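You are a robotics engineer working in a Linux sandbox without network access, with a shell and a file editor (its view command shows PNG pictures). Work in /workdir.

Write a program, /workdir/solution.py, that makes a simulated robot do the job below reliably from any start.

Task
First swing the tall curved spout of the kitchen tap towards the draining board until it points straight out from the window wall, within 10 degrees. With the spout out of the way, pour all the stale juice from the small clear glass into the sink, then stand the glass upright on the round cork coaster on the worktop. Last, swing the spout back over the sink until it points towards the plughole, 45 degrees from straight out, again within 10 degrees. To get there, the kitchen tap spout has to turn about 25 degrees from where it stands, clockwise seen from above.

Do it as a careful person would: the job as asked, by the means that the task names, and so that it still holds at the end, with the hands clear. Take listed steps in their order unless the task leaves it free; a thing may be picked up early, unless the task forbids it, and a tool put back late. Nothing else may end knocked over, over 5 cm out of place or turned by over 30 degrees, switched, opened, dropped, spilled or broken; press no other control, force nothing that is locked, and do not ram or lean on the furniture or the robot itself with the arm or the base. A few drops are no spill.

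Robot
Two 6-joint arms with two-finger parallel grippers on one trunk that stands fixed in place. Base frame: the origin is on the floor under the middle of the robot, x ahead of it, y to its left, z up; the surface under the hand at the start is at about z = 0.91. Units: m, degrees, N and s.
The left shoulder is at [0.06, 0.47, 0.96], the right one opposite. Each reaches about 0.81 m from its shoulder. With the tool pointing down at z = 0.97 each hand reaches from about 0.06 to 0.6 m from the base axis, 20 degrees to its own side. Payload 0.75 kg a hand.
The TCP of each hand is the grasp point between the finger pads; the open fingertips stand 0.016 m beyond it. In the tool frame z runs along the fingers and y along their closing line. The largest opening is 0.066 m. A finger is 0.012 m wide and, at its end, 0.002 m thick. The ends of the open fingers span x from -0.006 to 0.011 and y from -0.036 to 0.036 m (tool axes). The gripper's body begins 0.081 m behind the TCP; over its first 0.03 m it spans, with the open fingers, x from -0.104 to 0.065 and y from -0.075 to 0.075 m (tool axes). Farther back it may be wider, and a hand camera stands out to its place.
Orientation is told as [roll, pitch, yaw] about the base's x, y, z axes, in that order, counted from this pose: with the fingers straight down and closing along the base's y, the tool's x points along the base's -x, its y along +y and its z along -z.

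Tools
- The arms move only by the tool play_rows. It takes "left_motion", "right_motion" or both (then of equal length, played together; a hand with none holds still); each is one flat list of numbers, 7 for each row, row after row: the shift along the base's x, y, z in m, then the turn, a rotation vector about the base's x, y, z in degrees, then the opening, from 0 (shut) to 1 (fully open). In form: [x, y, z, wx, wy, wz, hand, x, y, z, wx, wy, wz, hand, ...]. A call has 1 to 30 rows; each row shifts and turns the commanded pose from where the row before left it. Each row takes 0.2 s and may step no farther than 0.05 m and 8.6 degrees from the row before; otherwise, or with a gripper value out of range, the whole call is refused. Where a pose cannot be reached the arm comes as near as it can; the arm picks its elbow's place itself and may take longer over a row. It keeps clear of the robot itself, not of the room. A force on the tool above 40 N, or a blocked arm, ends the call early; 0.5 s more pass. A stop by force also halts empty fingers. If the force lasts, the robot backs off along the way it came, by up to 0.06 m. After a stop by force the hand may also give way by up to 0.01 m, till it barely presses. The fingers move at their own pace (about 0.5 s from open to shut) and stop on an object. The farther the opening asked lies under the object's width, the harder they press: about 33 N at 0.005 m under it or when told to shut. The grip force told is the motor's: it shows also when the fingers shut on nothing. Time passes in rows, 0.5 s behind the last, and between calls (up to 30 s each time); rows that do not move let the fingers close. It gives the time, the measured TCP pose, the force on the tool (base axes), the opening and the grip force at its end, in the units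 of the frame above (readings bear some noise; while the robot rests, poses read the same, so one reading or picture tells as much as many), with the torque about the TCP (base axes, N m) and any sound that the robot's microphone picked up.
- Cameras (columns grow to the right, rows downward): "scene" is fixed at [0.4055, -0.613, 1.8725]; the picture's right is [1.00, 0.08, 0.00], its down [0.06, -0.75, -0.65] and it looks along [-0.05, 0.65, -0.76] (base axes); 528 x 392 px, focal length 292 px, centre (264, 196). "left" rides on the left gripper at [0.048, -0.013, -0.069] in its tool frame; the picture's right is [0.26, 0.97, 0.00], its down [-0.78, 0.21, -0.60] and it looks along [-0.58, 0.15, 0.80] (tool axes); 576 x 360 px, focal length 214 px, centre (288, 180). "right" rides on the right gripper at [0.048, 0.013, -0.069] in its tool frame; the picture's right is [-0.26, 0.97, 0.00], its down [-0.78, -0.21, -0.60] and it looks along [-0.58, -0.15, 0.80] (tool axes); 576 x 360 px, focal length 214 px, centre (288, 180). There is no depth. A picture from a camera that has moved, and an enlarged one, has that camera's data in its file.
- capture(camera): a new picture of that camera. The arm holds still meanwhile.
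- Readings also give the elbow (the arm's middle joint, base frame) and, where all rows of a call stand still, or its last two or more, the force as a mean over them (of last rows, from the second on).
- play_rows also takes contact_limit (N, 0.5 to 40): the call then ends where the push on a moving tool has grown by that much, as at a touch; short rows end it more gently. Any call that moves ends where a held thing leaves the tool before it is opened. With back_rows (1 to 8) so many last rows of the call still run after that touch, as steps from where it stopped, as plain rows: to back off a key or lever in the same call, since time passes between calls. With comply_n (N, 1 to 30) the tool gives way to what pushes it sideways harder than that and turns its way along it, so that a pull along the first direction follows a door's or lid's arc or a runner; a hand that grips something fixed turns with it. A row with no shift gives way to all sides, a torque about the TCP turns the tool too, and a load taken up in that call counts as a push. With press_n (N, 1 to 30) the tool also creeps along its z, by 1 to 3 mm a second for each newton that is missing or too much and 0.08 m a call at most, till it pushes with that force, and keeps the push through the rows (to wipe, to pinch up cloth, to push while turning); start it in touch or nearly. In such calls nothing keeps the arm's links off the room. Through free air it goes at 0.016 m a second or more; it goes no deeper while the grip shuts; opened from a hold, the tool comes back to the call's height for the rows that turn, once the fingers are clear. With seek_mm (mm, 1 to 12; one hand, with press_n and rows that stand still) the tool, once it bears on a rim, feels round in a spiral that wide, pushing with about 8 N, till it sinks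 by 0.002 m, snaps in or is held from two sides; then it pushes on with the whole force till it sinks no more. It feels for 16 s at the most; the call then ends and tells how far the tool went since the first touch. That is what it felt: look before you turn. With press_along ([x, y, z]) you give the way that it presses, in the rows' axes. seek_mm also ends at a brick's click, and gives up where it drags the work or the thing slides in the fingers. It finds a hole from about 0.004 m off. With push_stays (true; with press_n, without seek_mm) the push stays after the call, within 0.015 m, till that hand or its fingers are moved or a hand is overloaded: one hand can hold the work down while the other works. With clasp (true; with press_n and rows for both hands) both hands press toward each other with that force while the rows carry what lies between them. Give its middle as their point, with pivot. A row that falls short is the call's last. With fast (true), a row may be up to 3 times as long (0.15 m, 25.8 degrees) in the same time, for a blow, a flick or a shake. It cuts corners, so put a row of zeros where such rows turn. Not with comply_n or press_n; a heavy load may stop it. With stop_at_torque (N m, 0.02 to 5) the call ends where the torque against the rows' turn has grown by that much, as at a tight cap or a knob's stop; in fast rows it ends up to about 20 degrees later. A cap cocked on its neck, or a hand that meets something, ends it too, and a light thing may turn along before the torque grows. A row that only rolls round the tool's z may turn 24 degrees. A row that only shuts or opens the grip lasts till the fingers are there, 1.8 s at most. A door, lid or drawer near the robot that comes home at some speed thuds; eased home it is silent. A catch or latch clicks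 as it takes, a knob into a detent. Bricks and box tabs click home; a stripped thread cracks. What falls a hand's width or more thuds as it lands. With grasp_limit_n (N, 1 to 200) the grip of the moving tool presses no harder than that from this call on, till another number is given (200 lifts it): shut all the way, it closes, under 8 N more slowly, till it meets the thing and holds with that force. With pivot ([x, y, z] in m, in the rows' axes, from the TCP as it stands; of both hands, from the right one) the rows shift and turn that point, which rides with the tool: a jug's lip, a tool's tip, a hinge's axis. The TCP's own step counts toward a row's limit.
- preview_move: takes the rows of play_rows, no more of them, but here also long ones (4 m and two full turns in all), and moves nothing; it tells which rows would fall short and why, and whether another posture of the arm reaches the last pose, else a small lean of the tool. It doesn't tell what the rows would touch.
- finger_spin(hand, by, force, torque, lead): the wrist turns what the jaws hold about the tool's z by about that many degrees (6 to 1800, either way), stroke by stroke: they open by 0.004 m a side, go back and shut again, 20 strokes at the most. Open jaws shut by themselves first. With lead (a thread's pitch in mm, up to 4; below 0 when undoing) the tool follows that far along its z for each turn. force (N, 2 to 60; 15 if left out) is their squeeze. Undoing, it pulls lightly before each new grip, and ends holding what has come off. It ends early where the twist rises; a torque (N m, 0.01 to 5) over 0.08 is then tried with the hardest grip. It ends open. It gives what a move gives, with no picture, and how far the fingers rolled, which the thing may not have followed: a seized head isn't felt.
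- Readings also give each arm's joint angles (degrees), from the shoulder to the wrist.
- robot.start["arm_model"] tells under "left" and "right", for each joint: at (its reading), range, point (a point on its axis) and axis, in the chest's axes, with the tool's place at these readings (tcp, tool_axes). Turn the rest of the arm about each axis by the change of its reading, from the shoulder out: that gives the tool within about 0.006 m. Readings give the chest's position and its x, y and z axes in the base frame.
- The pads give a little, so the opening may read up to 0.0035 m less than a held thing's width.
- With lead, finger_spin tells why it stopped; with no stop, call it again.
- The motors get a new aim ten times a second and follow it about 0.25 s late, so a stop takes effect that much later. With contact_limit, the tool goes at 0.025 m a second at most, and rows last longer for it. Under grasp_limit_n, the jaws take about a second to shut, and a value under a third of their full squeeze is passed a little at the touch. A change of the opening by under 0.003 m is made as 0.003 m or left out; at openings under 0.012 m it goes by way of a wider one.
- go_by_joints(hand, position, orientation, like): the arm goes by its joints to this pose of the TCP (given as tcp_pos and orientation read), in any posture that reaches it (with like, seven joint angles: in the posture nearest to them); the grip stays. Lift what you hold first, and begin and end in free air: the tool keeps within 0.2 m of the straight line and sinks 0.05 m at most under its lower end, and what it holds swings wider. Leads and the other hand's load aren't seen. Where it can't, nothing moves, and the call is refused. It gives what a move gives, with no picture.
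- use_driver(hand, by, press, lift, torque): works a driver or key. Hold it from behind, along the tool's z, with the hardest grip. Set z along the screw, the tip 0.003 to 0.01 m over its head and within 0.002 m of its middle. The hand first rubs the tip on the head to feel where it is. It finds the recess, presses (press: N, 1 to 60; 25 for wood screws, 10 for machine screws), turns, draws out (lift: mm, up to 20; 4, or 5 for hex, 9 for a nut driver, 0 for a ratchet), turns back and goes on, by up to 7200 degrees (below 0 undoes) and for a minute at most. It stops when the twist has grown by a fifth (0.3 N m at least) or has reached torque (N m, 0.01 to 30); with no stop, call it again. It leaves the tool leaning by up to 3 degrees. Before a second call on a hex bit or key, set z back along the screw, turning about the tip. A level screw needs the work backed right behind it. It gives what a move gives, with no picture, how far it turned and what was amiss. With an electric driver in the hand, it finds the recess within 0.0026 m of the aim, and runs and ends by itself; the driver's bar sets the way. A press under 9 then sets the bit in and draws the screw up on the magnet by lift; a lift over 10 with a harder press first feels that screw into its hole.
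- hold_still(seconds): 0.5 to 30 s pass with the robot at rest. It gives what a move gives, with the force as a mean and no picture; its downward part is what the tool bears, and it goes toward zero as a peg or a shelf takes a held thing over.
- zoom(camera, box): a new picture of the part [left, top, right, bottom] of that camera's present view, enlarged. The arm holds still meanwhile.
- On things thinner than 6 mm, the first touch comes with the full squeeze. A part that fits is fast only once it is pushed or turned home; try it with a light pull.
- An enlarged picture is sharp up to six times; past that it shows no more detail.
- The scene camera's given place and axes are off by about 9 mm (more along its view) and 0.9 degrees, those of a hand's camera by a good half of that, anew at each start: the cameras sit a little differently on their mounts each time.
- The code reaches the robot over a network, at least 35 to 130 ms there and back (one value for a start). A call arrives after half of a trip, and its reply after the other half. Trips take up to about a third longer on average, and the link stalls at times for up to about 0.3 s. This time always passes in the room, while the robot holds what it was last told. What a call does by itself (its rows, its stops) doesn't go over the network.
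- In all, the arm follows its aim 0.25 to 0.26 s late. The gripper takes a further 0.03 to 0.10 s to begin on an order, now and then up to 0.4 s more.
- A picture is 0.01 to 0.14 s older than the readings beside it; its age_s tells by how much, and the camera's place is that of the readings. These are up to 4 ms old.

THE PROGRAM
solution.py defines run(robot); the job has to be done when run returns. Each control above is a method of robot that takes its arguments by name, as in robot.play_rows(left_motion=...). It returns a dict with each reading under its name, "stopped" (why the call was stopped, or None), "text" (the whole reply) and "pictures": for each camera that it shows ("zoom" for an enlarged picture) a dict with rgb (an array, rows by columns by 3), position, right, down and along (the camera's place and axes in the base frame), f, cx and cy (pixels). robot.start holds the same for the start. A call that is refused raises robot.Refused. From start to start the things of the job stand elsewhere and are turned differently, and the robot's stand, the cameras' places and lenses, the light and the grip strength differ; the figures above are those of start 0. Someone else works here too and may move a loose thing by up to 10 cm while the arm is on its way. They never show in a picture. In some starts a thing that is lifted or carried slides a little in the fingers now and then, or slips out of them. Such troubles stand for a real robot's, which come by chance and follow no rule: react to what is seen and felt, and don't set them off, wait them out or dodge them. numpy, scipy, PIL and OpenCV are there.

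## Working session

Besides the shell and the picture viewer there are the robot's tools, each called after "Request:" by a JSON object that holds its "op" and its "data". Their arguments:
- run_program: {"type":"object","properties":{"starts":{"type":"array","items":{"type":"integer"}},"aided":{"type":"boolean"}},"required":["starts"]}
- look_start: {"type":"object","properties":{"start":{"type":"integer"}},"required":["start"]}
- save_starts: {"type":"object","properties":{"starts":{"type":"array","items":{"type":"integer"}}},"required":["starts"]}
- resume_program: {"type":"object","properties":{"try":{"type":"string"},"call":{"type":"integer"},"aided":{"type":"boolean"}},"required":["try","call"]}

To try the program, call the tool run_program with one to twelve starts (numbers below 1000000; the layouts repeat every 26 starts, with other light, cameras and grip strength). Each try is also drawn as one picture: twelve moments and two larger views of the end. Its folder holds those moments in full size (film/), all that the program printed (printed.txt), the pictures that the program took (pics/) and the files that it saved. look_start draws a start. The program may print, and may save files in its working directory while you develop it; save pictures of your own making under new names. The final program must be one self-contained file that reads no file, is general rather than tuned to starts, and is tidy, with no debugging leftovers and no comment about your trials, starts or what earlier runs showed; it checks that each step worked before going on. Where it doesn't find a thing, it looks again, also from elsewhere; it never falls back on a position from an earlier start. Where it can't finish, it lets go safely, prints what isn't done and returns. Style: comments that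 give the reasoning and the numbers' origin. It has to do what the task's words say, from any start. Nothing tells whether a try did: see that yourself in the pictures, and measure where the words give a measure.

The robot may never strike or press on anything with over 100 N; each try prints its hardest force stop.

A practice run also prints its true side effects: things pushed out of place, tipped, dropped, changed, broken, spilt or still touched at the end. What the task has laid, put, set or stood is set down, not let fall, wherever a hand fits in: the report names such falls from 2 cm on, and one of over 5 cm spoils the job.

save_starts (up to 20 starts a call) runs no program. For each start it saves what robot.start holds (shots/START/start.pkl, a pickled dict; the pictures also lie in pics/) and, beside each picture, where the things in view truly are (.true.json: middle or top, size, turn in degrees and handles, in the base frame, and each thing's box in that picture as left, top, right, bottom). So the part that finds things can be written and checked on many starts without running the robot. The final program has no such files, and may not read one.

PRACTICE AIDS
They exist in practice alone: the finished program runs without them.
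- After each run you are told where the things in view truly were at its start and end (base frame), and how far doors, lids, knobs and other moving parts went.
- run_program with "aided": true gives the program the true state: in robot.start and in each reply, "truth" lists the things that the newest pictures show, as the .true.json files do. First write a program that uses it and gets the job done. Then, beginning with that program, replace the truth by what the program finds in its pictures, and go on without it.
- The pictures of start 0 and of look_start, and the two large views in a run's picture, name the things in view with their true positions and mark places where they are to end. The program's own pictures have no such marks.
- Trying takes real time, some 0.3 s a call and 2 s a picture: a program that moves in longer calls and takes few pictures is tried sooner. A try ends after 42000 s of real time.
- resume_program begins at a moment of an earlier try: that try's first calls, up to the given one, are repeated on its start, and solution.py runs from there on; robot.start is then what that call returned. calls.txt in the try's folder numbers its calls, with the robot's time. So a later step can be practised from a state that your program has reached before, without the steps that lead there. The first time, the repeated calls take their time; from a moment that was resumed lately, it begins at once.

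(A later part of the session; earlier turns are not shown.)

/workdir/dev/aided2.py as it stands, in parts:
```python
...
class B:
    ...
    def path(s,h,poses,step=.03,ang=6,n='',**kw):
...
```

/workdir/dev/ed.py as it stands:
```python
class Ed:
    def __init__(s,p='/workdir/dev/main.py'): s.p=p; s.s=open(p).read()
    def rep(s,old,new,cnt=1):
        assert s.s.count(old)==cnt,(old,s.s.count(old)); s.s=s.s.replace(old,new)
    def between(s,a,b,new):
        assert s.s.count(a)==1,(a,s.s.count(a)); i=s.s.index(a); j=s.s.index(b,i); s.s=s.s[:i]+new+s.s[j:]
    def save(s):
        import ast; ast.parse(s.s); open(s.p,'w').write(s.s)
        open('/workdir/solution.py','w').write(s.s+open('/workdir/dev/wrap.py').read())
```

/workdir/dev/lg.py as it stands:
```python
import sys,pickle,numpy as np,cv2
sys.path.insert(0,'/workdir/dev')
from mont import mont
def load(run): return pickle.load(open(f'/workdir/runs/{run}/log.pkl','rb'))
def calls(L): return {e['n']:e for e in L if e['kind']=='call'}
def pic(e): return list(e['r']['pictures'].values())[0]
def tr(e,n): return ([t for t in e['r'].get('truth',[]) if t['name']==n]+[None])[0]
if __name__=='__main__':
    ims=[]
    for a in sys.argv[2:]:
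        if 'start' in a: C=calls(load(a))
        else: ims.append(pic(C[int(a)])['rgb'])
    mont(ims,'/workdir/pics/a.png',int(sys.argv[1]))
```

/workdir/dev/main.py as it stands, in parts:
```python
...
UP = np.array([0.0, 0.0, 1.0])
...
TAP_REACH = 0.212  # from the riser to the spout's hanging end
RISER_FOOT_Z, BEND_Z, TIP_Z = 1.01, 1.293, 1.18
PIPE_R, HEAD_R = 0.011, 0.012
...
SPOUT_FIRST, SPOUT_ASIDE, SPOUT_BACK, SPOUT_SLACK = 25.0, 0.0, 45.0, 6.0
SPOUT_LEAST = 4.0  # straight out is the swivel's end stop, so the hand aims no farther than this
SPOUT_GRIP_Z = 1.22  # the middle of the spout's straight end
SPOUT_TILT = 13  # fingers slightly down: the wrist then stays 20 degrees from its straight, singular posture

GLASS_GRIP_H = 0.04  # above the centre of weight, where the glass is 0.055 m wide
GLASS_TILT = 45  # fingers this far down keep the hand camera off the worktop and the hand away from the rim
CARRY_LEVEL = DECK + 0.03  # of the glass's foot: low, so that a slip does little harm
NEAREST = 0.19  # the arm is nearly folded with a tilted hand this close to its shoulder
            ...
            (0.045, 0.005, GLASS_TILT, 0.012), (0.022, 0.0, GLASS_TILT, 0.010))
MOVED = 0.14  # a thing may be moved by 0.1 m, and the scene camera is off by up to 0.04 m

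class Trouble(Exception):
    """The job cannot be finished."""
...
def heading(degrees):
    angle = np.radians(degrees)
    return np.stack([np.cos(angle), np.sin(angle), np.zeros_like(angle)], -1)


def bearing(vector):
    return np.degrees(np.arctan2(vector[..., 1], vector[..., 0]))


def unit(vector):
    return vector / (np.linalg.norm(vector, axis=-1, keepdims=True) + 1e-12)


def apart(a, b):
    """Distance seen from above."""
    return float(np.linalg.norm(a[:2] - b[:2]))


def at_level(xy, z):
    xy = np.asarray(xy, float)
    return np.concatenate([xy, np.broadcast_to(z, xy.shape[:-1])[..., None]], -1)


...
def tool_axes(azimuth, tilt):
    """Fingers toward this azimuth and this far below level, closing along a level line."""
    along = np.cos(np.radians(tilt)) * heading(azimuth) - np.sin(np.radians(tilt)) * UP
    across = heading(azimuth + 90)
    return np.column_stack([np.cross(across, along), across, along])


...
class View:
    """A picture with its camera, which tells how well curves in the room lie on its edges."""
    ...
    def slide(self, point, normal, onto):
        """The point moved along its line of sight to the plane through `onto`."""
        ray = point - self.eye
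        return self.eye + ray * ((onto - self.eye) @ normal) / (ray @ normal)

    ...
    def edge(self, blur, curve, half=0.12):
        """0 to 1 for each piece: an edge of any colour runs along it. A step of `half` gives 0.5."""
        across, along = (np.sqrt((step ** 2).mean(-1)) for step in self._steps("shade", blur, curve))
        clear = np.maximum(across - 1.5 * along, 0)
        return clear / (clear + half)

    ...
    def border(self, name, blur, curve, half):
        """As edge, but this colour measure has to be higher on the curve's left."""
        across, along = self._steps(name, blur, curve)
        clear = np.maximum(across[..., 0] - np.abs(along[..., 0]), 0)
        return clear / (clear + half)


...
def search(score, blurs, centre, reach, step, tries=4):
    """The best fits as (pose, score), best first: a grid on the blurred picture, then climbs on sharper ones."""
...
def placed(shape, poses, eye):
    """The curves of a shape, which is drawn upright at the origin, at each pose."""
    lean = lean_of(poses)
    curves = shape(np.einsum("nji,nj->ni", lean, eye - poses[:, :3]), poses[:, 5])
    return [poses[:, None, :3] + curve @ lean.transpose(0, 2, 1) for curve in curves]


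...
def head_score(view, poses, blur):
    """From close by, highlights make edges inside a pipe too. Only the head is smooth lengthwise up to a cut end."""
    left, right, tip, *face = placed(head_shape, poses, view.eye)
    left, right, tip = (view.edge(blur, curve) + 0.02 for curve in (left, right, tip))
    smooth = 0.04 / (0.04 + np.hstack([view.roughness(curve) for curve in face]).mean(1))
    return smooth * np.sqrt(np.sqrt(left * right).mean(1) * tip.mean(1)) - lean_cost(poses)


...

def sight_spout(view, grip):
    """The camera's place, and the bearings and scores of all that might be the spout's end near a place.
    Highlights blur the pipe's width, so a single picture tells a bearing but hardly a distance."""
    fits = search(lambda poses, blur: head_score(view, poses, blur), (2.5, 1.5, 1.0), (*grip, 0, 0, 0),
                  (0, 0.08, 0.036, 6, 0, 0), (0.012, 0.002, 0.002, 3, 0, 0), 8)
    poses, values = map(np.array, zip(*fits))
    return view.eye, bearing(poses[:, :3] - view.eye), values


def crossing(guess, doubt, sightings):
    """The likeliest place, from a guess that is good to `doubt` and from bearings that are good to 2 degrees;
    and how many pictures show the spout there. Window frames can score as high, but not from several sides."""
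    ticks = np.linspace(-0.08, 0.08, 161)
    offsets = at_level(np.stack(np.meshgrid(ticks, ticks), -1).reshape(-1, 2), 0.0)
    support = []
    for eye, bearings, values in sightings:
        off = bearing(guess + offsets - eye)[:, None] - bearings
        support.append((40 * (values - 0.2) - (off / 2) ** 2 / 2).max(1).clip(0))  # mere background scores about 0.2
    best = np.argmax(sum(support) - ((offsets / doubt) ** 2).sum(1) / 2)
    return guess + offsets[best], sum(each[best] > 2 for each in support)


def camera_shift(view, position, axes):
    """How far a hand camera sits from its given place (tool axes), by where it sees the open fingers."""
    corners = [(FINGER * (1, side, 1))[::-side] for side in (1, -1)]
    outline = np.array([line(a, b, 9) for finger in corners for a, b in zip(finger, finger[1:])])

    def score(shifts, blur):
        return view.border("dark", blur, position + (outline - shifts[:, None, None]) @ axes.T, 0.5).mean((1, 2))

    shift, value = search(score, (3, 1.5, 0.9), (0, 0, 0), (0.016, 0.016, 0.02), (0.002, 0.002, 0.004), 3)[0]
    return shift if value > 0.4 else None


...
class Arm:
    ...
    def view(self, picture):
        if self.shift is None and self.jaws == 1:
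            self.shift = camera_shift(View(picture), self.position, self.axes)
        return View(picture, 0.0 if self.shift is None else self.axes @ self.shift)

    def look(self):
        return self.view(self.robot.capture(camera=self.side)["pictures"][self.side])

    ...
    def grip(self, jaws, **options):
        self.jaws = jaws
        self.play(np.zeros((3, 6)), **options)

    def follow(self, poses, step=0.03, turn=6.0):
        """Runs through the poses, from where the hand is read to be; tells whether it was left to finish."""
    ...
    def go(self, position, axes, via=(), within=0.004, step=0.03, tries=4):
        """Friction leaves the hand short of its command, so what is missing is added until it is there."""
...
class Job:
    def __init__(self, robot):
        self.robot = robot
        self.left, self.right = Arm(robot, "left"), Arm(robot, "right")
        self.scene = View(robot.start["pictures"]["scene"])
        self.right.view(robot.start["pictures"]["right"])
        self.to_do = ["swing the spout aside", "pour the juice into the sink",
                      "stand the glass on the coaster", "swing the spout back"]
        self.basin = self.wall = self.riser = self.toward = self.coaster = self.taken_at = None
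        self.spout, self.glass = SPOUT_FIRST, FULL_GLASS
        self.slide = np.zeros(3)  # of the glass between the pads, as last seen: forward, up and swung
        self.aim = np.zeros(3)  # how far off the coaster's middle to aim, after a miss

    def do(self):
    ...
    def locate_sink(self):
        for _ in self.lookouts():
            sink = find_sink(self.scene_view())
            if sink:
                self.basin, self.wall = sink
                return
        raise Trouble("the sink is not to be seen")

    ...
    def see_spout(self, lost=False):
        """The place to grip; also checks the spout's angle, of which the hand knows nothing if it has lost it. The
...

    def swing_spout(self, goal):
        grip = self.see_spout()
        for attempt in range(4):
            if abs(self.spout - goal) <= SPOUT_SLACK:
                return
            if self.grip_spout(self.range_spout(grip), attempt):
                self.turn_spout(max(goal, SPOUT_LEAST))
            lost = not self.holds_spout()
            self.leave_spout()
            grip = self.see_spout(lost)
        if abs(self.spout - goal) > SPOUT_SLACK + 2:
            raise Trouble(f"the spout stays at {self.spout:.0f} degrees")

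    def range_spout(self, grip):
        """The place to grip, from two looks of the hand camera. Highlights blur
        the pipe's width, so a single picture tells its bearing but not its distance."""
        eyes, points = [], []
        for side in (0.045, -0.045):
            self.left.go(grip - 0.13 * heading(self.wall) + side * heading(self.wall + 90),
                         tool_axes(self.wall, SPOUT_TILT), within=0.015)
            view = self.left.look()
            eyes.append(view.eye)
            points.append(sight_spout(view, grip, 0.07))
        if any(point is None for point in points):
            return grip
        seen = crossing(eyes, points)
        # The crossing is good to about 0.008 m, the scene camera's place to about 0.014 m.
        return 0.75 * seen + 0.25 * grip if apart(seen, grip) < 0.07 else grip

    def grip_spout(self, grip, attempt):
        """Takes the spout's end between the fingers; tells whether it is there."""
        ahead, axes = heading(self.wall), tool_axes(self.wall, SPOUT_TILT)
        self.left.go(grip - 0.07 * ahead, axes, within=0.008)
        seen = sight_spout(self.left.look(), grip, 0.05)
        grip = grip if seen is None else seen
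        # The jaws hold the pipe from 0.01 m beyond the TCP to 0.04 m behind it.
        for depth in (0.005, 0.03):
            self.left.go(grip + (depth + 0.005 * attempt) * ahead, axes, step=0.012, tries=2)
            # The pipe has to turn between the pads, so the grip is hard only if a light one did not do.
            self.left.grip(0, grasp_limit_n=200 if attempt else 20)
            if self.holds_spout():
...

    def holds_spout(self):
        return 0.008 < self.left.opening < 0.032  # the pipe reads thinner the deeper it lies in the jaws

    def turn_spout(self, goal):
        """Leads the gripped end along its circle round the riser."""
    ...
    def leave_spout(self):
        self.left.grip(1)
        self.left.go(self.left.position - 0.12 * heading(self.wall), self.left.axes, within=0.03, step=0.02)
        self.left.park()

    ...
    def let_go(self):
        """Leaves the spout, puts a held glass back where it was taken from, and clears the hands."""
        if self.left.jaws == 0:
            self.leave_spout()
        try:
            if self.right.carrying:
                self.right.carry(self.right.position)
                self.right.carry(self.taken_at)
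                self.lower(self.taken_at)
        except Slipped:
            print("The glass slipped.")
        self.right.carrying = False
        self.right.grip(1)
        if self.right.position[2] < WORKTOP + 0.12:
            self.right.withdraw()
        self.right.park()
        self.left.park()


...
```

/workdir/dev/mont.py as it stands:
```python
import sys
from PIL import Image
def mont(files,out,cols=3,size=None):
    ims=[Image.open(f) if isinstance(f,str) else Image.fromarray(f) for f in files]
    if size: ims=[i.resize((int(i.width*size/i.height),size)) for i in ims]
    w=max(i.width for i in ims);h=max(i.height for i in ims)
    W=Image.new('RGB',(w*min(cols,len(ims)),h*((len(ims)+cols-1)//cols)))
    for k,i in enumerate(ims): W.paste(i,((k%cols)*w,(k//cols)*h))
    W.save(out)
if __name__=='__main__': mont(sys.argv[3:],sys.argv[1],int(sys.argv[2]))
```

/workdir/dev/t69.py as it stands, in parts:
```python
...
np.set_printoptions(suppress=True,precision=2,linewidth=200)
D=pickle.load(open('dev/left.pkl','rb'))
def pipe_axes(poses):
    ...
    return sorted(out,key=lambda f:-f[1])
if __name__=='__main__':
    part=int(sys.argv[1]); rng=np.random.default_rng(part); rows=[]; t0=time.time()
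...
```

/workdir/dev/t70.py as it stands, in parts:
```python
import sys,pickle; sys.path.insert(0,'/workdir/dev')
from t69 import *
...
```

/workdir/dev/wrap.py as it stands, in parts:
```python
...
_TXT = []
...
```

View /workdir/pics/a.png

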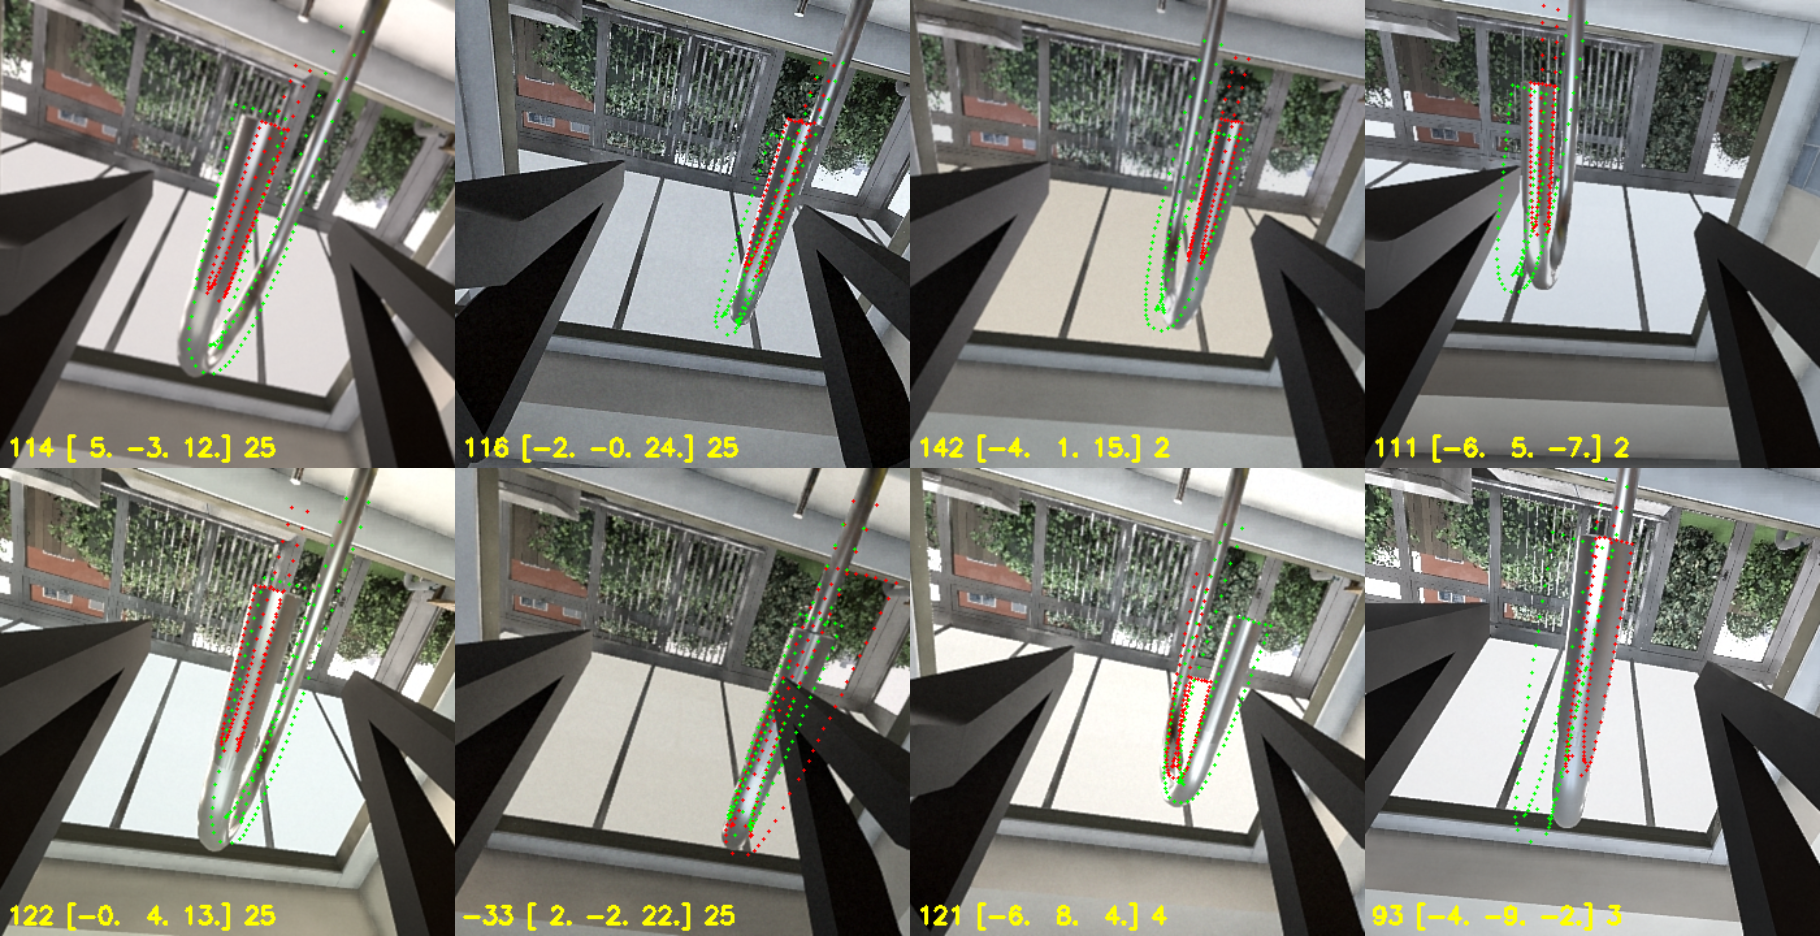

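```bash
cd /workdir && cat > dev/t71.py <<'EOF'
import sys,pickle,time; sys.path.insert(0,'/workdir/dev')
from main import *
np.set_printoptions(suppress=True,precision=2,linewidth=200)
D=pickle.load(open('dev/left.pkl','rb'))
def bend_shape(eye,toward):
    back=heading(toward)[:,None]; middle=(BEND_Z-SPOUT_GRIP_Z)*UP+TAP_REACH/2*back
    turn=np.linspace(np.pi,0,25)[:,None]
    bend=middle+TAP_REACH/2*(np.sin(turn)*UP+np.cos(turn)*back)
    axis=np.hstack([bend,bend[:,-1:]-np.linspace(0.02,0.2,10)[:,None]*UP])
    rays=unit(axis-eye[:,None]); side=PIPE_R*unit(np.cross(np.gradient(axis,axis=1),rays))
    top=(np.arange(len(eye)),rays[...,2].argmax(1)); across=unit(np.cross(rays[top],UP))[:,None]
    t=np.linspace(0.3,np.pi-0.3,9)[:,None]
    cap=axis[top][:,None]+PIPE_R*(np.cos(t)*across+np.sin(t)*np.cross(across,rays[top][:,None]))
    return [axis+side,axis-side,cap]
MODE=sys.argv[2] if len(sys.argv)>2 else 'a'
def whole(view,poses,blur):
    l,r,cap=placed(bend_shape,poses,view.eye)
    rest=np.sqrt((view.edge(blur,l)+0.02)*(view.edge(blur,r)+0.02)).mean(1)
    c=view.edge(blur,cap).mean(1) if MODE in 'ab' else view.border('dark',blur,cap,0.12).mean(1) if MODE=='c' else view.border('dark',blur,cap[:,::-1],0.12).mean(1)
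    h=head_score(view,poses,blur)
    if MODE=='a': return (h+rest+c)/3
    return (h+np.sqrt(rest*(c+0.02)))/2
def C(v,g,ang):
    heads=search(lambda p,b: head_score(v,p,b),(2.5,1.5),(*g,0,0,ang),(0.03,0.08,0.036,6,0,0),(0.03,0.002,0.002,3,0,0),8)
    out=[]; done=[]
    for h,hv in heads:
        start=v.slide(h[:3],np.array([1.,0,0]),g)
        if any(np.linalg.norm(start-o)<0.006 for o in done): continue
        done.append(start); ray=unit(h[:3]-v.eye); across=unit(np.cross(UP,ray))
        def pose(q): return np.column_stack([start+q[:,:1]*ray+q[:,1:2]*across+q[:,2:3]*UP,q[:,3:]])
        def sc(q,b): return whole(v,pose(q),b)-0.02*(q[:,0]/0.04)**2-0.02*((q[:,5]-ang)/10)**2
        q,val=search(sc,(2.5,1.5,1.0),(0,0,0,h[3],0,ang),(0.06,0.004,0,3,3,9),(0.01,0.004,0.002,3,3,3),2)[0]
        out.append((pose(q[None])[0],val,hv))
    return sorted(out,key=lambda f:-f[1])
if __name__=='__main__':
    part=int(sys.argv[1]); rng=np.random.default_rng(part); rows=[]; t0=time.time()
    for d in D[part::4]:
        v=View(d['pic'],d['shift']); g=d['G']+np.r_[np.clip(rng.normal(0,0.025,2),-0.05,0.05),0]
        ang=bearing(np.array([0.772,0.345,0])-d['G'])+rng.normal(0,2.5)
        fits=C(v,g,ang); p,s,hv=fits[0]; b=lambda p:bearing(p[:3]-v.eye)
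        rows.append((d['id'],s,max([x[1] for x in fits if abs(b(x[0])-b(p))>6]+[0]),b(p)-b(d['G']),(apart(p,v.eye)-apart(d['G'],v.eye))*1000,p))
    a=np.array([r[1:5] for r in rows]); print(MODE,len(a),'s/pic',(time.time()-t0)/len(a))
    for k,n in enumerate(('score','second','bearing','range')): print(n,np.percentile(a[:,k],[0,5,16,50,84,95,100]))
    print([(r[0],round(r[1],2),round(r[2],2),round(r[3]),round(r[4])) for r in rows if abs(r[3])>9 or abs(r[4])>25][:8])
    pickle.dump(rows,open(f'/tmp/rows{part}{MODE}.pkl','wb'))
EOF
export OMP_NUM_THREADS=1; (python dev/t71.py 0 a; python dev/t71.py 0 c) > /tmp/a.txt 2>&1 & (python dev/t71.py 0 b; python dev/t71.py 0 d) > /tmp/b.txt 2>&1; wait; cat /tmp/a.txt /tmp/b.txt
```

```text
a 71 s/pic 2.672928853773735
score [0.31 0.38 0.42 0.51 0.57 0.59 0.61]
second [0.   0.   0.   0.21 0.31 0.36 0.38]
bearing [-6.39 -4.14 -1.88  0.78  4.65  6.03 36.19]
range [-31.28 -22.09  -8.9    7.28  24.87  40.68  51.39]
[('009/21:7', 0.42, 0.18, -6, -31), ('012/17:8', 0.58, 0, 4, 27), ('012/9:69', 0.46, 0.29, -2, 25), ('014/18:206', 0.38, 0, 1, 42), ('014/20:84', 0.48, 0, 1, 37), ('014/24:84', 0.53, 0.29, 2, -26), ('014/42:80', 0.42, 0.3, -2, 44), ('015/18:78', 0.39, 0, 0, 32)]
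c 71 s/pic 3.0186467271455575
score [0.23 0.33 0.39 0.48 0.55 0.58 0.59]
second [0.   0.   0.   0.19 0.31 0.33 0.39]
bearing [-8.14 -4.27 -1.84  0.03  4.56  6.02 36.28]
range [-27.88 -16.4   -7.97   4.69  22.3   35.93 107.06]
[('009/2:10', 0.39, 0, 1, 29), ('009/9:10', 0.4, 0, -3, 27), ('012/19:71', 0.49, 0, 0, 29), ('014/18:206', 0.41, 0, 1, 31), ('015/44:80', 0.38, 0.25, -2, 27), ('015/48:8', 0.26, 0.26, 4, -28), ('015/50:85', 0.23, 0.23, 36, 4), ('015/51:77', 0.33, 0.22, 0, 41)]
b 71 s/pic 2.682906919801739
score [0.26 0.35 0.42 0.49 0.55 0.57 0.59]
second [0.   0.   0.   0.22 0.31 0.32 0.36]
bearing [-5.64 -4.58 -1.82  0.2   4.01  5.32 36.11]
range [-29.63 -18.28  -6.1    9.34  24.86  37.18  59.61]
[('009/21:7', 0.4, 0.17, -5, 32), ('012/19:71', 0.44, 0, 0, 29), ('012/9:69', 0.43, 0.23, -2, 25), ('014/18:206', 0.41, 0.28, 1, 36), ('014/20:84', 0.45, 0, 1, 39), ('014/42:80', 0.42, 0.3, -4, 29), ('015/44:80', 0.42, 0.29, -2, 29), ('015/48:8', 0.31, 0.31, 3, -30)]
d 71 s/pic 3.0371483816227443
score [0.28 0.33 0.37 0.45 0.52 0.56 0.59]
second [0.   0.   0.   0.19 0.31 0.34 0.38]
bearing [-7.63 -4.58 -1.75  0.16  4.42  6.48 36.41]
range [-74.8  -24.84 -12.99  17.77  52.    64.47  84.  ]
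[('009/21:7', 0.4, 0.14, -5, 32), ('009/21:69', 0.4, 0.27, -8, -75), ('009/5:110', 0.59, 0, -1, 49), ('012/12:75', 0.34, 0.32, 12, -24), ('012/14:75', 0.45, 0, 2, 28), ('012/17:8', 0.53, 0, 4, 67), ('012/17:69', 0.56, 0, 5, 55), ('012/19:71', 0.46, 0, 0, 55)]
```

```bash
cd /workdir && export OMP_NUM_THREADS=1; (python dev/t71.py 1 c; python dev/t71.py 3 c) > /tmp/a.txt 2>&1 & (python dev/t71.py 2 c) > /tmp/b.txt 2>&1; python - <<'EOF'
import sys,glob,pickle; sys.path.insert(0,'/workdir/dev')
from main import *
import lg
R=np.array([0.772,0.345]); rows=[]
for run in sorted(sum([glob.glob(f'runs/{k}_*') for k in ('012','014','015','017','018')],[])):
    L=lg.load(run[5:]); S=25.
    for i,e in enumerate(L):
        if e['kind']=='call' and lg.tr(e,'kitchen tap spout'): S=lg.tr(e,'kitchen tap spout')['now']
        if e['kind']=='fit' and e['who'].endswith('range_spout/sight_spout'): sx=e['fits'][0][0][0]
        if e['kind']=='fit' and e['who'].endswith('grip_spout/sight_spout'):
            X=R[0]-0.212*np.cos(np.radians(S)); gx=e['fits'][0][0][0]
            g=[x for x in L[i:i+9] if x['kind']=='call' and x['who'].endswith('grip_spout/grip')]
            if g and abs(gx-sx)>1e-6: rows.append(((sx-X)*1000,(gx-X)*1000,(g[0]['r']['left_tcp_pos'][0]-X)*1000,g[0]['r']['left_opening']*1000))
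a=np.array(rows); print(len(a),'scene, ranged, tcp-at-grip, opening: mean',a.mean(0).round(),'sd',a.std(0).round(),'min',a.min(0).round(),'max',a.max(0).round())
print([(round(x[2]),round(x[3])) for x in a[np.argsort(a[:,2])][::4]])
EOF
wait; python - <<'EOF'
import pickle,numpy as np
D={d['id']:d for d in pickle.load(open('/workdir/dev/left.pkl','rb'))}
rows=[r for k in range(4) for r in pickle.load(open(f'/tmp/rows{k}c.pkl','rb'))]
np.set_printoptions(suppress=True,precision=2)
for w in ('range_spout','grip_spout'):
  for first in (True,False):
    rr=[r for r in rows if w in D[r[0]]['who'] and (int(r[0].split(':')[1])<30)==first]; a=np.array([r[1:5] for r in rr])
    print(w,first,len(a),'range',np.percentile(a[:,3],[0,5,16,50,84,95,100]).round(),'score',np.sort(a[:,0])[:3],'wrong',[(r[0],round(r[1],2)) for r in rr if abs(r[3])>12.5])
EOF
```

```text
72 scene, ranged, tcp-at-grip, opening: mean [ 8.  5. 12. 19.] sd [18.  8.  8.  2.] min [-29. -11.  -3.  14.] max [50. 26. 33. 24.]
[(-3, 23), (-1, 22), (4, 21), (6, 20), (6, 19), (7, 19), (8, 20), (9, 20), (10, 19), (11, 17), (12, 19), (14, 19), (14, 21), (16, 21), (17, 18), (18, 18), (23, 16), (31, 15)]
range_spout True 96 range [-28. -15.  -9.   2.  22.  36.  65.] score [0.26 0.29 0.31] wrong [('018/53:8', 0.29)]
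range_spout False 92 range [-29. -14.  -5.   8.  21.  41.  70.] score [0.33 0.33 0.34] wrong []
grip_spout True 48 range [-24. -13.  -2.  11.  29.  63. 100.] score [0.32 0.32 0.34] wrong []
grip_spout False 46 range [-47. -11.  -2.  10.  18.  66. 107.] score [0.23 0.31 0.35] wrong [('015/50:85', 0.23)]
```

```bash
cd /workdir && cat > dev/t72.py <<'EOF'
import sys,pickle,time; sys.path.insert(0,'/workdir/dev')
from main import *
np.set_printoptions(suppress=True,precision=0,linewidth=200)
D=pickle.load(open('dev/left.pkl','rb')); G={}
for d in D: G.setdefault(d['grp'],[]).append(d)
def sight(view,grip,depth):
    fits = search(lambda poses, blur: head_score(view, poses, blur), (2.5, 1.5, 1.0), (*grip, 0, 0, 0),
                  (0, 0.09, 0.032, 6, 0, 0), (0, 0.002, 0.002, 3, 0, 0), 8)
    if depth:
        for dx in (-depth,depth):
            g=view.slide(grip,np.array([1.,0,0]),grip+(dx,0,0)); g[2]=grip[2]
            fits+=[(p,v-0.04) for p,v in search(lambda poses, blur: head_score(view, poses, blur), (2.5, 1.5, 1.0), (*g, 0, 0, 0),
                  (0, 0.09, 0.032, 6, 0, 0), (0, 0.002, 0.002, 3, 0, 0), 6)]
    poses, values = map(np.array, zip(*fits))
    return view.eye, bearing(poses[:, :3] - view.eye), values
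def cross(guess,doubt,S,base,sd):
    ticks = np.linspace(-0.08, 0.08, 161)
    offsets = at_level(np.stack(np.meshgrid(ticks, ticks), -1).reshape(-1, 2), 0.0); support=[]
    for eye, bearings, values in S:
        off = bearing(guess + offsets - eye)[:, None] - bearings
        support.append((40 * (values - base) - (off / sd) ** 2 / 2).max(1).clip(0))
    best = np.argmax(sum(support) - ((offsets / doubt) ** 2).sum(1) / 2)
    return guess + offsets[best], sum(each[best] > 2 for each in support)
depth=float(sys.argv[1]); rng=np.random.default_rng(1); R={}; second=[]; best=[]
for k,ds in G.items():
    if len(ds)!=3: continue
    T=ds[0]['G']; guess=T+np.r_[np.clip(rng.normal(0,0.025,2),-0.05,0.05),0]; S=[]; g=guess
    for d in ds:
        S.append(sight(View(d['pic'],d['shift']),g,depth)); g,n=cross(guess,0.025,S,0.12,1.5)
        b,v=S[-1][1:]; i=v.argmax(); best.append(v[i]); second.append(max([x for a,x in zip(b,v) if abs(a-b[i])>6]+[0]))
    for key in ((0.025,0.12,1.5),(0.025,0.17,1.5),(0.025,0.12,2.5),(0.04,0.12,2.0)):
        g2,n2=cross(guess,key[0],S[:2],*key[1:]); g3,n3=cross(guess,key[0],S,*key[1:])
        R.setdefault(key,[]).append((ds[0]['id'],*(g2-T)[:2]*1000,n2,*(g3-T)[:2]*1000,n3))
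print('depth',depth,'best',np.percentile(best,[0,1,5,16,50]).round(2).tolist(),'second',np.percentile(second,[50,84,95,99]).round(2).tolist())
for key,rows in R.items():
    a=np.array([r[1:] for r in rows]); print(key,'mean',a.mean(0),'sd',a.std(0),'n<3:',(a[:,5]<3).sum())
    print('    ',[(r[0],round(r[4]),round(r[5]),int(r[6])) for r in rows if abs(r[4])>28 or abs(r[5])>25])
EOF
export OMP_NUM_THREADS=1; python dev/t72.py 0 > /tmp/a.txt 2>&1 & python dev/t72.py 0.03 > /tmp/b.txt 2>&1; wait; cat /tmp/a.txt /tmp/b.txt
```

```text
depth 0.0 best [0.13, 0.16, 0.23, 0.33, 0.45] second [0.15, 0.24, 0.3, 0.35]
(0.025, 0.12, 1.5) mean [-3.  3.  2. -3.  3.  3.] sd [22. 10.  0. 22. 10.  0.] n<3: 5
     [('015/44:6', -119, -4, 2), ('015/48:6', -80, 7, 2), ('015/48:76', -74, 11, 3), ('018/53:6', -61, 9, 2), ('018/55:82', 29, 2, 3), ('018/69:89', -67, 36, 3)]
(0.025, 0.17, 1.5) mean [-3.  2.  2. -3.  3.  3.] sd [22. 10.  0. 22. 10.  0.] n<3: 12
     [('012/12:75', -62, -25, 1), ('015/44:6', -119, -4, 2), ('015/48:6', -80, 7, 2), ('015/48:76', -59, 9, 2), ('018/53:6', -50, 9, 1), ('018/55:82', 29, 2, 3), ('018/69:89', -67, 36, 3)]
(0.025, 0.12, 2.5) mean [-3.  3.  2. -3.  3.  3.] sd [23. 10.  0. 22. 10.  0.] n<3: 5
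     [('012/14:6', 36, 11, 3), ('014/44:104', 33, 0, 3), ('015/18:78', 30, -5, 3), ('015/44:6', -113, -2, 2), ('015/44:76', 36, 0, 3), ('015/48:6', -75, 8, 2), ('015/48:76', -64, 13, 3), ('018/53:6', -61, 9, 2), ('018/55:82', 39, 1, 3), ('018/69:89', -61, 37, 3)]
(0.04, 0.12, 2.0) mean [-3.  3.  2. -3.  3.  3.] sd [22. 10.  0. 23. 10.  0.] n<3: 5
     [('012/12:75', -66, 18, 3), ('015/18:6', -29, 8, 3), ('015/44:6', -120, -4, 2), ('015/48:6', -80, 7, 2), ('015/48:76', -74, 11, 3), ('018/53:6', -61, 9, 2), ('018/69:89', -68, 36, 3)]
depth 0.03 best [0.13, 0.22, 0.3, 0.39, 0.46] second [0.2, 0.27, 0.31, 0.38]
(0.025, 0.12, 1.5) mean [ 0.  2.  2. -0.  3.  3.] sd [17.  9.  0. 17.  9.  0.] n<3: 2
     [('012/12:75', -69, 16, 3), ('014/44:104', 32, -1, 3), ('015/44:76', 34, -1, 3), ('015/48:6', -80, 7, 2), ('018/53:6', -65, 0, 2), ('018/55:82', 29, 2, 3)]
(0.025, 0.17, 1.5) mean [0. 2. 2. 0. 2. 3.] sd [16. 10.  0. 16. 10.  0.] n<3: 5
     [('012/12:75', -62, -25, 1), ('014/44:104', 32, -1, 3), ('015/44:76', 34, -1, 3), ('015/48:6', -80, 7, 2), ('018/53:6', -65, 0, 1), ('018/55:82', 29, 2, 3)]
(0.025, 0.12, 2.5) mean [-1.  2.  2. -1.  2.  3.] sd [20.  9.  0. 19.  9.  0.] n<3: 2
     [('012/12:75', -70, 15, 3), ('012/14:6', 36, 11, 3), ('014/44:104', 38, 2, 3), ('015/18:78', 30, -5, 3), ('015/44:76', 40, -1, 3), ('015/48:6', -75, 8, 2), ('018/53:6', -64, 1, 2), ('018/55:82', 39, 1, 3)]
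(0.04, 0.12, 2.0) mean [-1.  2.  2.  0.  3.  3.] sd [21.  9.  0. 16.  9.  0.] n<3: 2
     [('012/12:75', -69, 16, 3), ('014/44:104', 31, -1, 3), ('015/44:76', 32, -1, 3), ('015/48:6', -80, 7, 2), ('018/53:6', -65, 0, 2)]
```

```bash
cd /workdir && python - <<'EOF'
import sys; sys.path.insert(0,'dev')
from ed import Ed
e=Ed()
src=open('dev/main.py').read()
def part(a,b): return src[src.index(a):src.index(b)]
e.rep(part('def sight_spout(view','def camera_shift('),'''def sight_spout(view, grip):
    """The camera's place, and the bearings and scores of all that might be the spout's end near a place.
    Highlights blur the pipe's width, so a picture tells no distance; three are tried, the expected one preferred."""
    bearings, values = [], []
    for farther, cost in ((0, 0), (-0.03, 0.04), (0.03, 0.04)):
        middle = grip + farther * heading(bearing(grip - view.eye))
        for pose, value in search(lambda poses, blur: head_score(view, poses, blur), (2.5, 1.5, 1.0), (*middle, 0, 0, 0),
                                  (0, 0.09, 0.032, 6, 0, 0), (0, 0.002, 0.002, 3, 0, 0), 7):
            bearings.append(bearing(pose[:3] - view.eye))
            values.append(value - cost)
    return view.eye, np.array(bearings), np.array(values)


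def crossing(guess, doubt, sightings):
    """The likeliest place, from a guess that is good to `doubt` and from bearings that are good to 1.5 degrees;
    and how many pictures show the spout there. A window frame may score as high, but not from several sides."""
    ticks = np.linspace(-0.08, 0.08, 161)
    offsets = at_level(np.stack(np.meshgrid(ticks, ticks), -1).reshape(-1, 2), 0.0)
    support = []
    for eye, bearings, values in sightings:
        off = bearing(guess + offsets - eye)[:, None] - bearings
        support.append((40 * (values - 0.17) - (off / 1.5) ** 2 / 2).max(1).clip(0))  # the background scores about 0.17
    best = np.argmax(sum(support) - ((offsets / doubt) ** 2).sum(1) / 2)
    return guess + offsets[best], sum(each[best] > 2 for each in support)


''')
e.rep(part('    def swing_spout(self','    def holds_spout('),'''    def swing_spout(self, goal):
        seen = self.see_spout()
        for attempt in range(4):
            if abs(self.spout - goal) <= SPOUT_SLACK:
                return
            grip = self.range_spout(seen + self.scene_error)
            self.scene_error = grip - seen
            try:
                if self.grip_spout(grip, attempt):
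                    self.turn_spout(max(goal, SPOUT_LEAST))
                lost = not self.holds_spout()
            finally:
                self.leave_spout()
            seen = self.see_spout(lost)
        if abs(self.spout - goal) > SPOUT_SLACK + 2:
            raise Trouble(f"the spout stays at {self.spout:.0f} degrees")

    def range_spout(self, guess):
        """The place to grip, where the hand camera's lines of sight from three sides meet."""
        grip, sightings = guess, []
        for back, aside, up in SPOUT_LOOKS:
            self.left.go(grip - back * heading(self.wall) + aside * heading(self.wall + 90) + up * UP,
                         tool_axes(self.wall, SPOUT_TILT), within=0.015)
            sightings.append(sight_spout(self.left.look(), grip))
            grip, agreeing = crossing(guess, 0.025, sightings)
            if agreeing >= 3:
                return grip
        raise Trouble("the spout does not show to the left hand's camera")

    def grip_spout(self, grip, attempt):
        """Takes the spout's end between the fingers; tells whether it is there."""
        ahead, axes = heading(self.wall), tool_axes(self.wall, SPOUT_TILT)
        self.left.go(grip - 0.075 * ahead, axes, within=0.008)
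        grip = crossing(grip, 0.012, [sight_spout(self.left.look(), grip)])[0]
        self.left.go(grip - 0.06 * ahead, axes, within=0.005, tries=2)  # in line first, or a fingertip meets the pipe
        # The jaws hold the pipe from 0.01 m beyond the TCP to 0.04 m behind it.
        for depth in (0.005, 0.03):
            if not self.left.follow([(grip + (depth + 0.005 * attempt) * ahead, axes)], step=0.012):
                return False
            # The pipe has to turn between the pads, so the grip is hard only if a light one did not do.
            self.left.grip(0, grasp_limit_n=200 if attempt else 20)
            if self.holds_spout():
                return True
            self.left.grip(1)
        return False

''')
e.rep('''posture

GLASS_GRIP_H''','''posture
# Where the hand looks at the spout from: way back, to the left, and up. The first look clears a place that is
# 0.06 m off and lines the hand up; the others keep the spout in the gap between the fingers.
SPOUT_LOOKS = ((0.15, 0.005, 0), (0.13, 0.05, 0), (0.13, -0.037, 0), (0.12, -0.025, 0.015), (0.12, 0.035, 0.015),
               (0.11, 0.04, -0.01), (0.11, -0.03, -0.01), (0.11, 0.005, 0))

GLASS_GRIP_H''')
e.rep('''        self.slide = np.zeros(3)  # of''','''        self.scene_error = np.zeros(3)  # from where the scene camera puts the spout to where the hand finds it
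        self.slide = np.zeros(3)  # of''')
e.rep('''        """Leaves the spout, puts a held glass back where it was taken from, and clears the hands."""
        if self.left.jaws == 0:
            self.leave_spout()
''','''        """Puts a held glass back where it was taken from, and clears the hands."""
''')
e.rep('and the scene camera is off by up to 0.04 m','and the scene camera is off by up to 0.04 m there')
e.save()
EOF
cat > dev/spout_only.py <<'EOF'

# ---- dev test: the spout alone
def _do(self):
    self.locate_sink()
    self.swing_spout(SPOUT_ASIDE); print('aside', round(self.spout, 1), np.round(self.scene_error * 1000)[:2])
    self.swing_spout(SPOUT_BACK); print('back', round(self.spout, 1), np.round(self.scene_error * 1000)[:2])
Job.do = _do
_cross = crossing
def crossing(*a):
    r = _cross(*a); _TXT.append(f"     cross {np.round(r[0] * 1000).astype(int).tolist()} n{r[1]}"); return r
EOF
cat dev/main.py dev/wrap.py dev/spout_only.py > solution.py; python -c "import solution"
```

```text
(no output)
```

Request:
{"op": "run_program", "data": {"starts": [53,54,48,44,12,43], "aided": true}}

```text
start 53: the program ran to its end; ended at 61 s after 37 calls; force stops 0; side effects: none; picture: runs/019_start53/film.png
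truly, at the start (base frame, m): kitchen tap spout middle [0.696, 0.309, 1.279], turned to 25.0 degrees (shut 0.0, open 60.0); small glass middle [0.32, -0.176, 0.948], turned 51.0 degrees; kitchen sink top [0.56, 0.098, 0.748], turned -90.0 degrees; coaster middle [0.368, -0.433, 0.913], turned -86.0 degrees; cutlery top drawer middle [0.476, -0.458, 0.779], slid to 0.0 (shut 0.0, open 0.42); dish cloth middle [0.667, 0.489, 0.932], its own corners [[0.576, 0.519, 0.918], [0.657, 0.452, 0.918], [0.791, 0.464, 0.918], [0.705, 0.522, 0.957]], 28% lying open
truly, at the end (base frame, m): kitchen tap spout middle [0.71, 0.289, 1.279], turned to 42.0 degrees (shut 0.0, open 60.0); small glass middle [0.32, -0.176, 0.948], turned 51.0 degrees; kitchen sink top [0.56, 0.098, 0.748], turned -90.0 degrees; coaster middle [0.368, -0.433, 0.913], turned -86.0 degrees; cutlery top drawer middle [0.476, -0.458, 0.779], slid to 0.0 (shut 0.0, open 0.42); dish cloth middle [0.667, 0.489, 0.932], its own corners [[0.576, 0.519, 0.918], [0.657, 0.452, 0.918], [0.791, 0.464, 0.918], [0.705, 0.522, 0.957]], 28% lying open
truly, parts that move: kitchen tap spout turns from 0 (shut) to 60 (open) degrees: 25 at the start, 0.8 to 42 on the way, 42 at the end; cutlery top drawer slides from 0 (shut) to 420 (open) mm: 0 at the start, 0 to 0 on the way, 0 at the end; kitchen tap lever turns from 0 (shut) to 40 (open) degrees: 0 at the start, 0 to 0 on the way, 0 at the end
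aside 3.5 [-25.  27.]
back 45.5 [-33.  21.]
Done: the juice is poured out, the glass is on the coaster and the spout is back over the sink.

start 54: the program ran to its end; ended at 60 s after 37 calls; force stops 0; side effects: none; picture: runs/019_start54/film.png
truly, at the start (base frame, m): kitchen tap spout middle [0.696, 0.309, 1.279], turned to 25.0 degrees (shut 0.0, open 60.0); small glass middle [0.314, -0.067, 0.948], turned -162.0 degrees; kitchen sink top [0.56, 0.098, 0.748], turned -90.0 degrees; coaster middle [0.365, -0.334, 0.913], turned 59.0 degrees; cutlery top drawer middle [0.476, -0.458, 0.779], slid to 0.0 (shut 0.0, open 0.42); dish cloth middle [0.667, 0.489, 0.932], its own corners [[0.576, 0.519, 0.918], [0.657, 0.452, 0.918], [0.791, 0.464, 0.918], [0.705, 0.522, 0.957]], 28% lying open
truly, at the end (base frame, m): kitchen tap spout middle [0.712, 0.286, 1.279], turned to 44.1 degrees (shut 0.0, open 60.0); small glass middle [0.314, -0.067, 0.948], turned -162.0 degrees; kitchen sink top [0.56, 0.098, 0.748], turned -90.0 degrees; coaster middle [0.365, -0.334, 0.913], turned 59.0 degrees; cutlery top drawer middle [0.476, -0.458, 0.779], slid to 0.0 (shut 0.0, open 0.42); dish cloth middle [0.667, 0.489, 0.932], its own corners [[0.576, 0.519, 0.918], [0.657, 0.452, 0.918], [0.791, 0.464, 0.918], [0.705, 0.522, 0.957]], 28% lying open
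truly, parts that move: kitchen tap spout turns from 0 (shut) to 60 (open) degrees: 25 at the start, 2.7 to 44.1 on the way, 44.1 at the end; cutlery top drawer slides from 0 (shut) to 420 (open) mm: 0 at the start, 0 to 0 on the way, 0 at the end; kitchen tap lever turns from 0 (shut) to 40 (open) degrees: 0 at the start, 0 to 0 on the way, 0 at the end
aside 3.1 [  0. -24.]
back 44.6 [ -3. -30.]
Done: the juice is poured out, the glass is on the coaster and the spout is back over the sink.

start 48: the program ran to its end; ended at 61 s after 37 calls; force stops 0; side effects: none; picture: runs/019_start48/film.png
truly, at the start (base frame, m): kitchen tap spout middle [0.696, 0.309, 1.279], turned to 25.0 degrees (shut 0.0, open 60.0); small glass middle [0.325, -0.08, 0.948], turned -173.0 degrees; kitchen sink top [0.56, 0.098, 0.748], turned -90.0 degrees; coaster middle [0.5, -0.36, 0.913], turned 121.0 degrees; cutlery top drawer middle [0.476, -0.458, 0.779], slid to 0.0 (shut 0.0, open 0.42); dish cloth middle [0.667, 0.489, 0.932], its own corners [[0.576, 0.519, 0.918], [0.657, 0.452, 0.918], [0.791, 0.464, 0.918], [0.705, 0.522, 0.957]], 28% lying open
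truly, at the end (base frame, m): kitchen tap spout middle [0.711, 0.287, 1.279], turned to 43.8 degrees (shut 0.0, open 60.0); small glass middle [0.325, -0.08, 0.948], turned -173.0 degrees; kitchen sink top [0.56, 0.098, 0.748], turned -90.0 degrees; coaster middle [0.5, -0.36, 0.913], turned 121.0 degrees; cutlery top drawer middle [0.476, -0.458, 0.779], slid to 0.0 (shut 0.0, open 0.42); dish cloth middle [0.667, 0.489, 0.932], its own corners [[0.576, 0.519, 0.918], [0.657, 0.452, 0.918], [0.791, 0.464, 0.918], [0.705, 0.522, 0.957]], 28% lying open
truly, parts that move: kitchen tap spout turns from 0 (shut) to 60 (open) degrees: 25 at the start, 2.9 to 43.8 on the way, 43.8 at the end; cutlery top drawer slides from 0 (shut) to 420 (open) mm: 0 at the start, 0 to 0 on the way, 0 at the end; kitchen tap lever turns from 0 (shut) to 40 (open) degrees: 0 at the start, 0 to 0 on the way, 0 at the end
aside 3.7 [-19.  20.]
back 44.6 [-21.  17.]
Done: the juice is poured out, the glass is on the coaster and the spout is back over the sink.

start 44: the program ran to its end; ended at 61 s after 37 calls; force stops 0; side effects: none; picture: runs/019_start44/film.png
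truly, at the start (base frame, m): kitchen tap spout middle [0.696, 0.309, 1.279], turned to 25.0 degrees (shut 0.0, open 60.0); small glass middle [0.344, -0.235, 0.948], turned 128.0 degrees; kitchen sink top [0.56, 0.098, 0.748], turned -90.0 degrees; coaster middle [0.503, -0.274, 0.913], turned -66.0 degrees; cutlery top drawer middle [0.476, -0.458, 0.779], slid to 0.0 (shut 0.0, open 0.42); dish cloth middle [0.667, 0.489, 0.932], its own corners [[0.576, 0.519, 0.918], [0.657, 0.452, 0.918], [0.791, 0.464, 0.918], [0.705, 0.522, 0.957]], 28% lying open
truly, at the end (base frame, m): kitchen tap spout middle [0.712, 0.286, 1.279], turned to 44.8 degrees (shut 0.0, open 60.0); small glass middle [0.344, -0.235, 0.948], turned 128.0 degrees; kitchen sink top [0.56, 0.098, 0.748], turned -90.0 degrees; coaster middle [0.503, -0.274, 0.913], turned -66.0 degrees; cutlery top drawer middle [0.476, -0.458, 0.779], slid to 0.0 (shut 0.0, open 0.42)
truly, parts that move: kitchen tap spout turns from 0 (shut) to 60 (open) degrees: 25 at the start, 3.7 to 44.8 on the way, 44.8 at the end; cutlery top drawer slides from 0 (shut) to 420 (open) mm: 0 at the start, 0 to 0 on the way, 0 at the end; kitchen tap lever turns from 0 (shut) to 40 (open) degrees: 0 at the start, 0 to 0 on the way, 0 at the end
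aside 3.4 [ 2. 13.]
back 44.8 [ 9. 11.]
Done: the juice is poured out, the glass is on the coaster and the spout is back over the sink.

start 12: the program ran to its end; ended at 59 s after 37 calls; force stops 0; side effects: none; picture: runs/019_start12/film.png
truly, at the start (base frame, m): kitchen tap spout middle [0.696, 0.309, 1.279], turned to 25.0 degrees (shut 0.0, open 60.0); small glass middle [0.304, -0.086, 0.948], turned 158.0 degrees; kitchen sink top [0.56, 0.098, 0.748], turned -90.0 degrees; coaster middle [0.473, -0.238, 0.913], turned 147.0 degrees; cutlery top drawer middle [0.476, -0.458, 0.779], slid to 0.0 (shut 0.0, open 0.42); dish cloth middle [0.667, 0.489, 0.932], its own corners [[0.576, 0.519, 0.918], [0.657, 0.452, 0.918], [0.791, 0.464, 0.918], [0.705, 0.522, 0.957]], 28% lying open
truly, at the end (base frame, m): kitchen tap spout middle [0.71, 0.288, 1.279], turned to 42.7 degrees (shut 0.0, open 60.0); small glass middle [0.304, -0.086, 0.948], turned 158.0 degrees; kitchen sink top [0.56, 0.098, 0.748], turned -90.0 degrees; coaster middle [0.473, -0.238, 0.913], turned 147.0 degrees; cutlery top drawer middle [0.476, -0.458, 0.779], slid to 0.0 (shut 0.0, open 0.42); dish cloth middle [0.667, 0.489, 0.932], its own corners [[0.576, 0.519, 0.918], [0.657, 0.452, 0.918], [0.791, 0.464, 0.918], [0.705, 0.522, 0.957]], 28% lying open
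truly, parts that move: kitchen tap spout turns from 0 (shut) to 60 (open) degrees: 25 at the start, 2.3 to 42.7 on the way, 42.7 at the end; cutlery top drawer slides from 0 (shut) to 420 (open) mm: 0 at the start, 0 to 0 on the way, 0 at the end; kitchen tap lever turns from 0 (shut) to 40 (open) degrees: 0 at the start, 0 to 0 on the way, 0 at the end
aside 3.5 [-26.  54.]
back 44.7 [-28.  51.]
Done: the juice is poured out, the glass is on the coaster and the spout is back over the sink.

start 43: the program ran to its end; ended at 59 s after 37 calls; force stops 0; side effects: none; picture: runs/019_start43/film.png
truly, at the start (base frame, m): kitchen tap spout middle [0.696, 0.309, 1.279], turned to 25.0 degrees (shut 0.0, open 60.0); small glass middle [0.29, -0.104, 0.948], turned -84.0 degrees; kitchen sink top [0.56, 0.098, 0.748], turned -90.0 degrees; coaster middle [0.432, -0.285, 0.913], turned 148.0 degrees; cutlery top drawer middle [0.476, -0.458, 0.779], slid to 0.0 (shut 0.0, open 0.42); dish cloth middle [0.667, 0.489, 0.932], its own corners [[0.576, 0.519, 0.918], [0.657, 0.452, 0.918], [0.791, 0.464, 0.918], [0.705, 0.522, 0.957]], 28% lying open
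truly, at the end (base frame, m): kitchen tap spout middle [0.709, 0.29, 1.279], turned to 41.1 degrees (shut 0.0, open 60.0); small glass middle [0.29, -0.104, 0.948], turned -84.0 degrees; kitchen sink top [0.56, 0.098, 0.748], turned -90.0 degrees; coaster middle [0.432, -0.285, 0.913], turned 148.0 degrees; cutlery top drawer middle [0.476, -0.458, 0.779], slid to 0.0 (shut 0.0, open 0.42); dish cloth middle [0.667, 0.489, 0.932], its own corners [[0.576, 0.519, 0.918], [0.657, 0.452, 0.918], [0.791, 0.464, 0.918], [0.705, 0.522, 0.957]], 28% lying open
truly, parts that move: kitchen tap spout turns from 0 (shut) to 60 (open) degrees: 25 at the start, 2 to 41.1 on the way, 41.1 at the end; cutlery top drawer slides from 0 (shut) to 420 (open) mm: 0 at the start, 0 to 0 on the way, 0 at the end; kitchen tap lever turns from 0 (shut) to 40 (open) degrees: 0 at the start, 0 to 0 on the way, 0 at the end
aside 4.7 [14. 14.]
back 44.5 [21. 16.]
Done: the juice is poured out, the glass is on the coaster and the spout is back over the sink.
```

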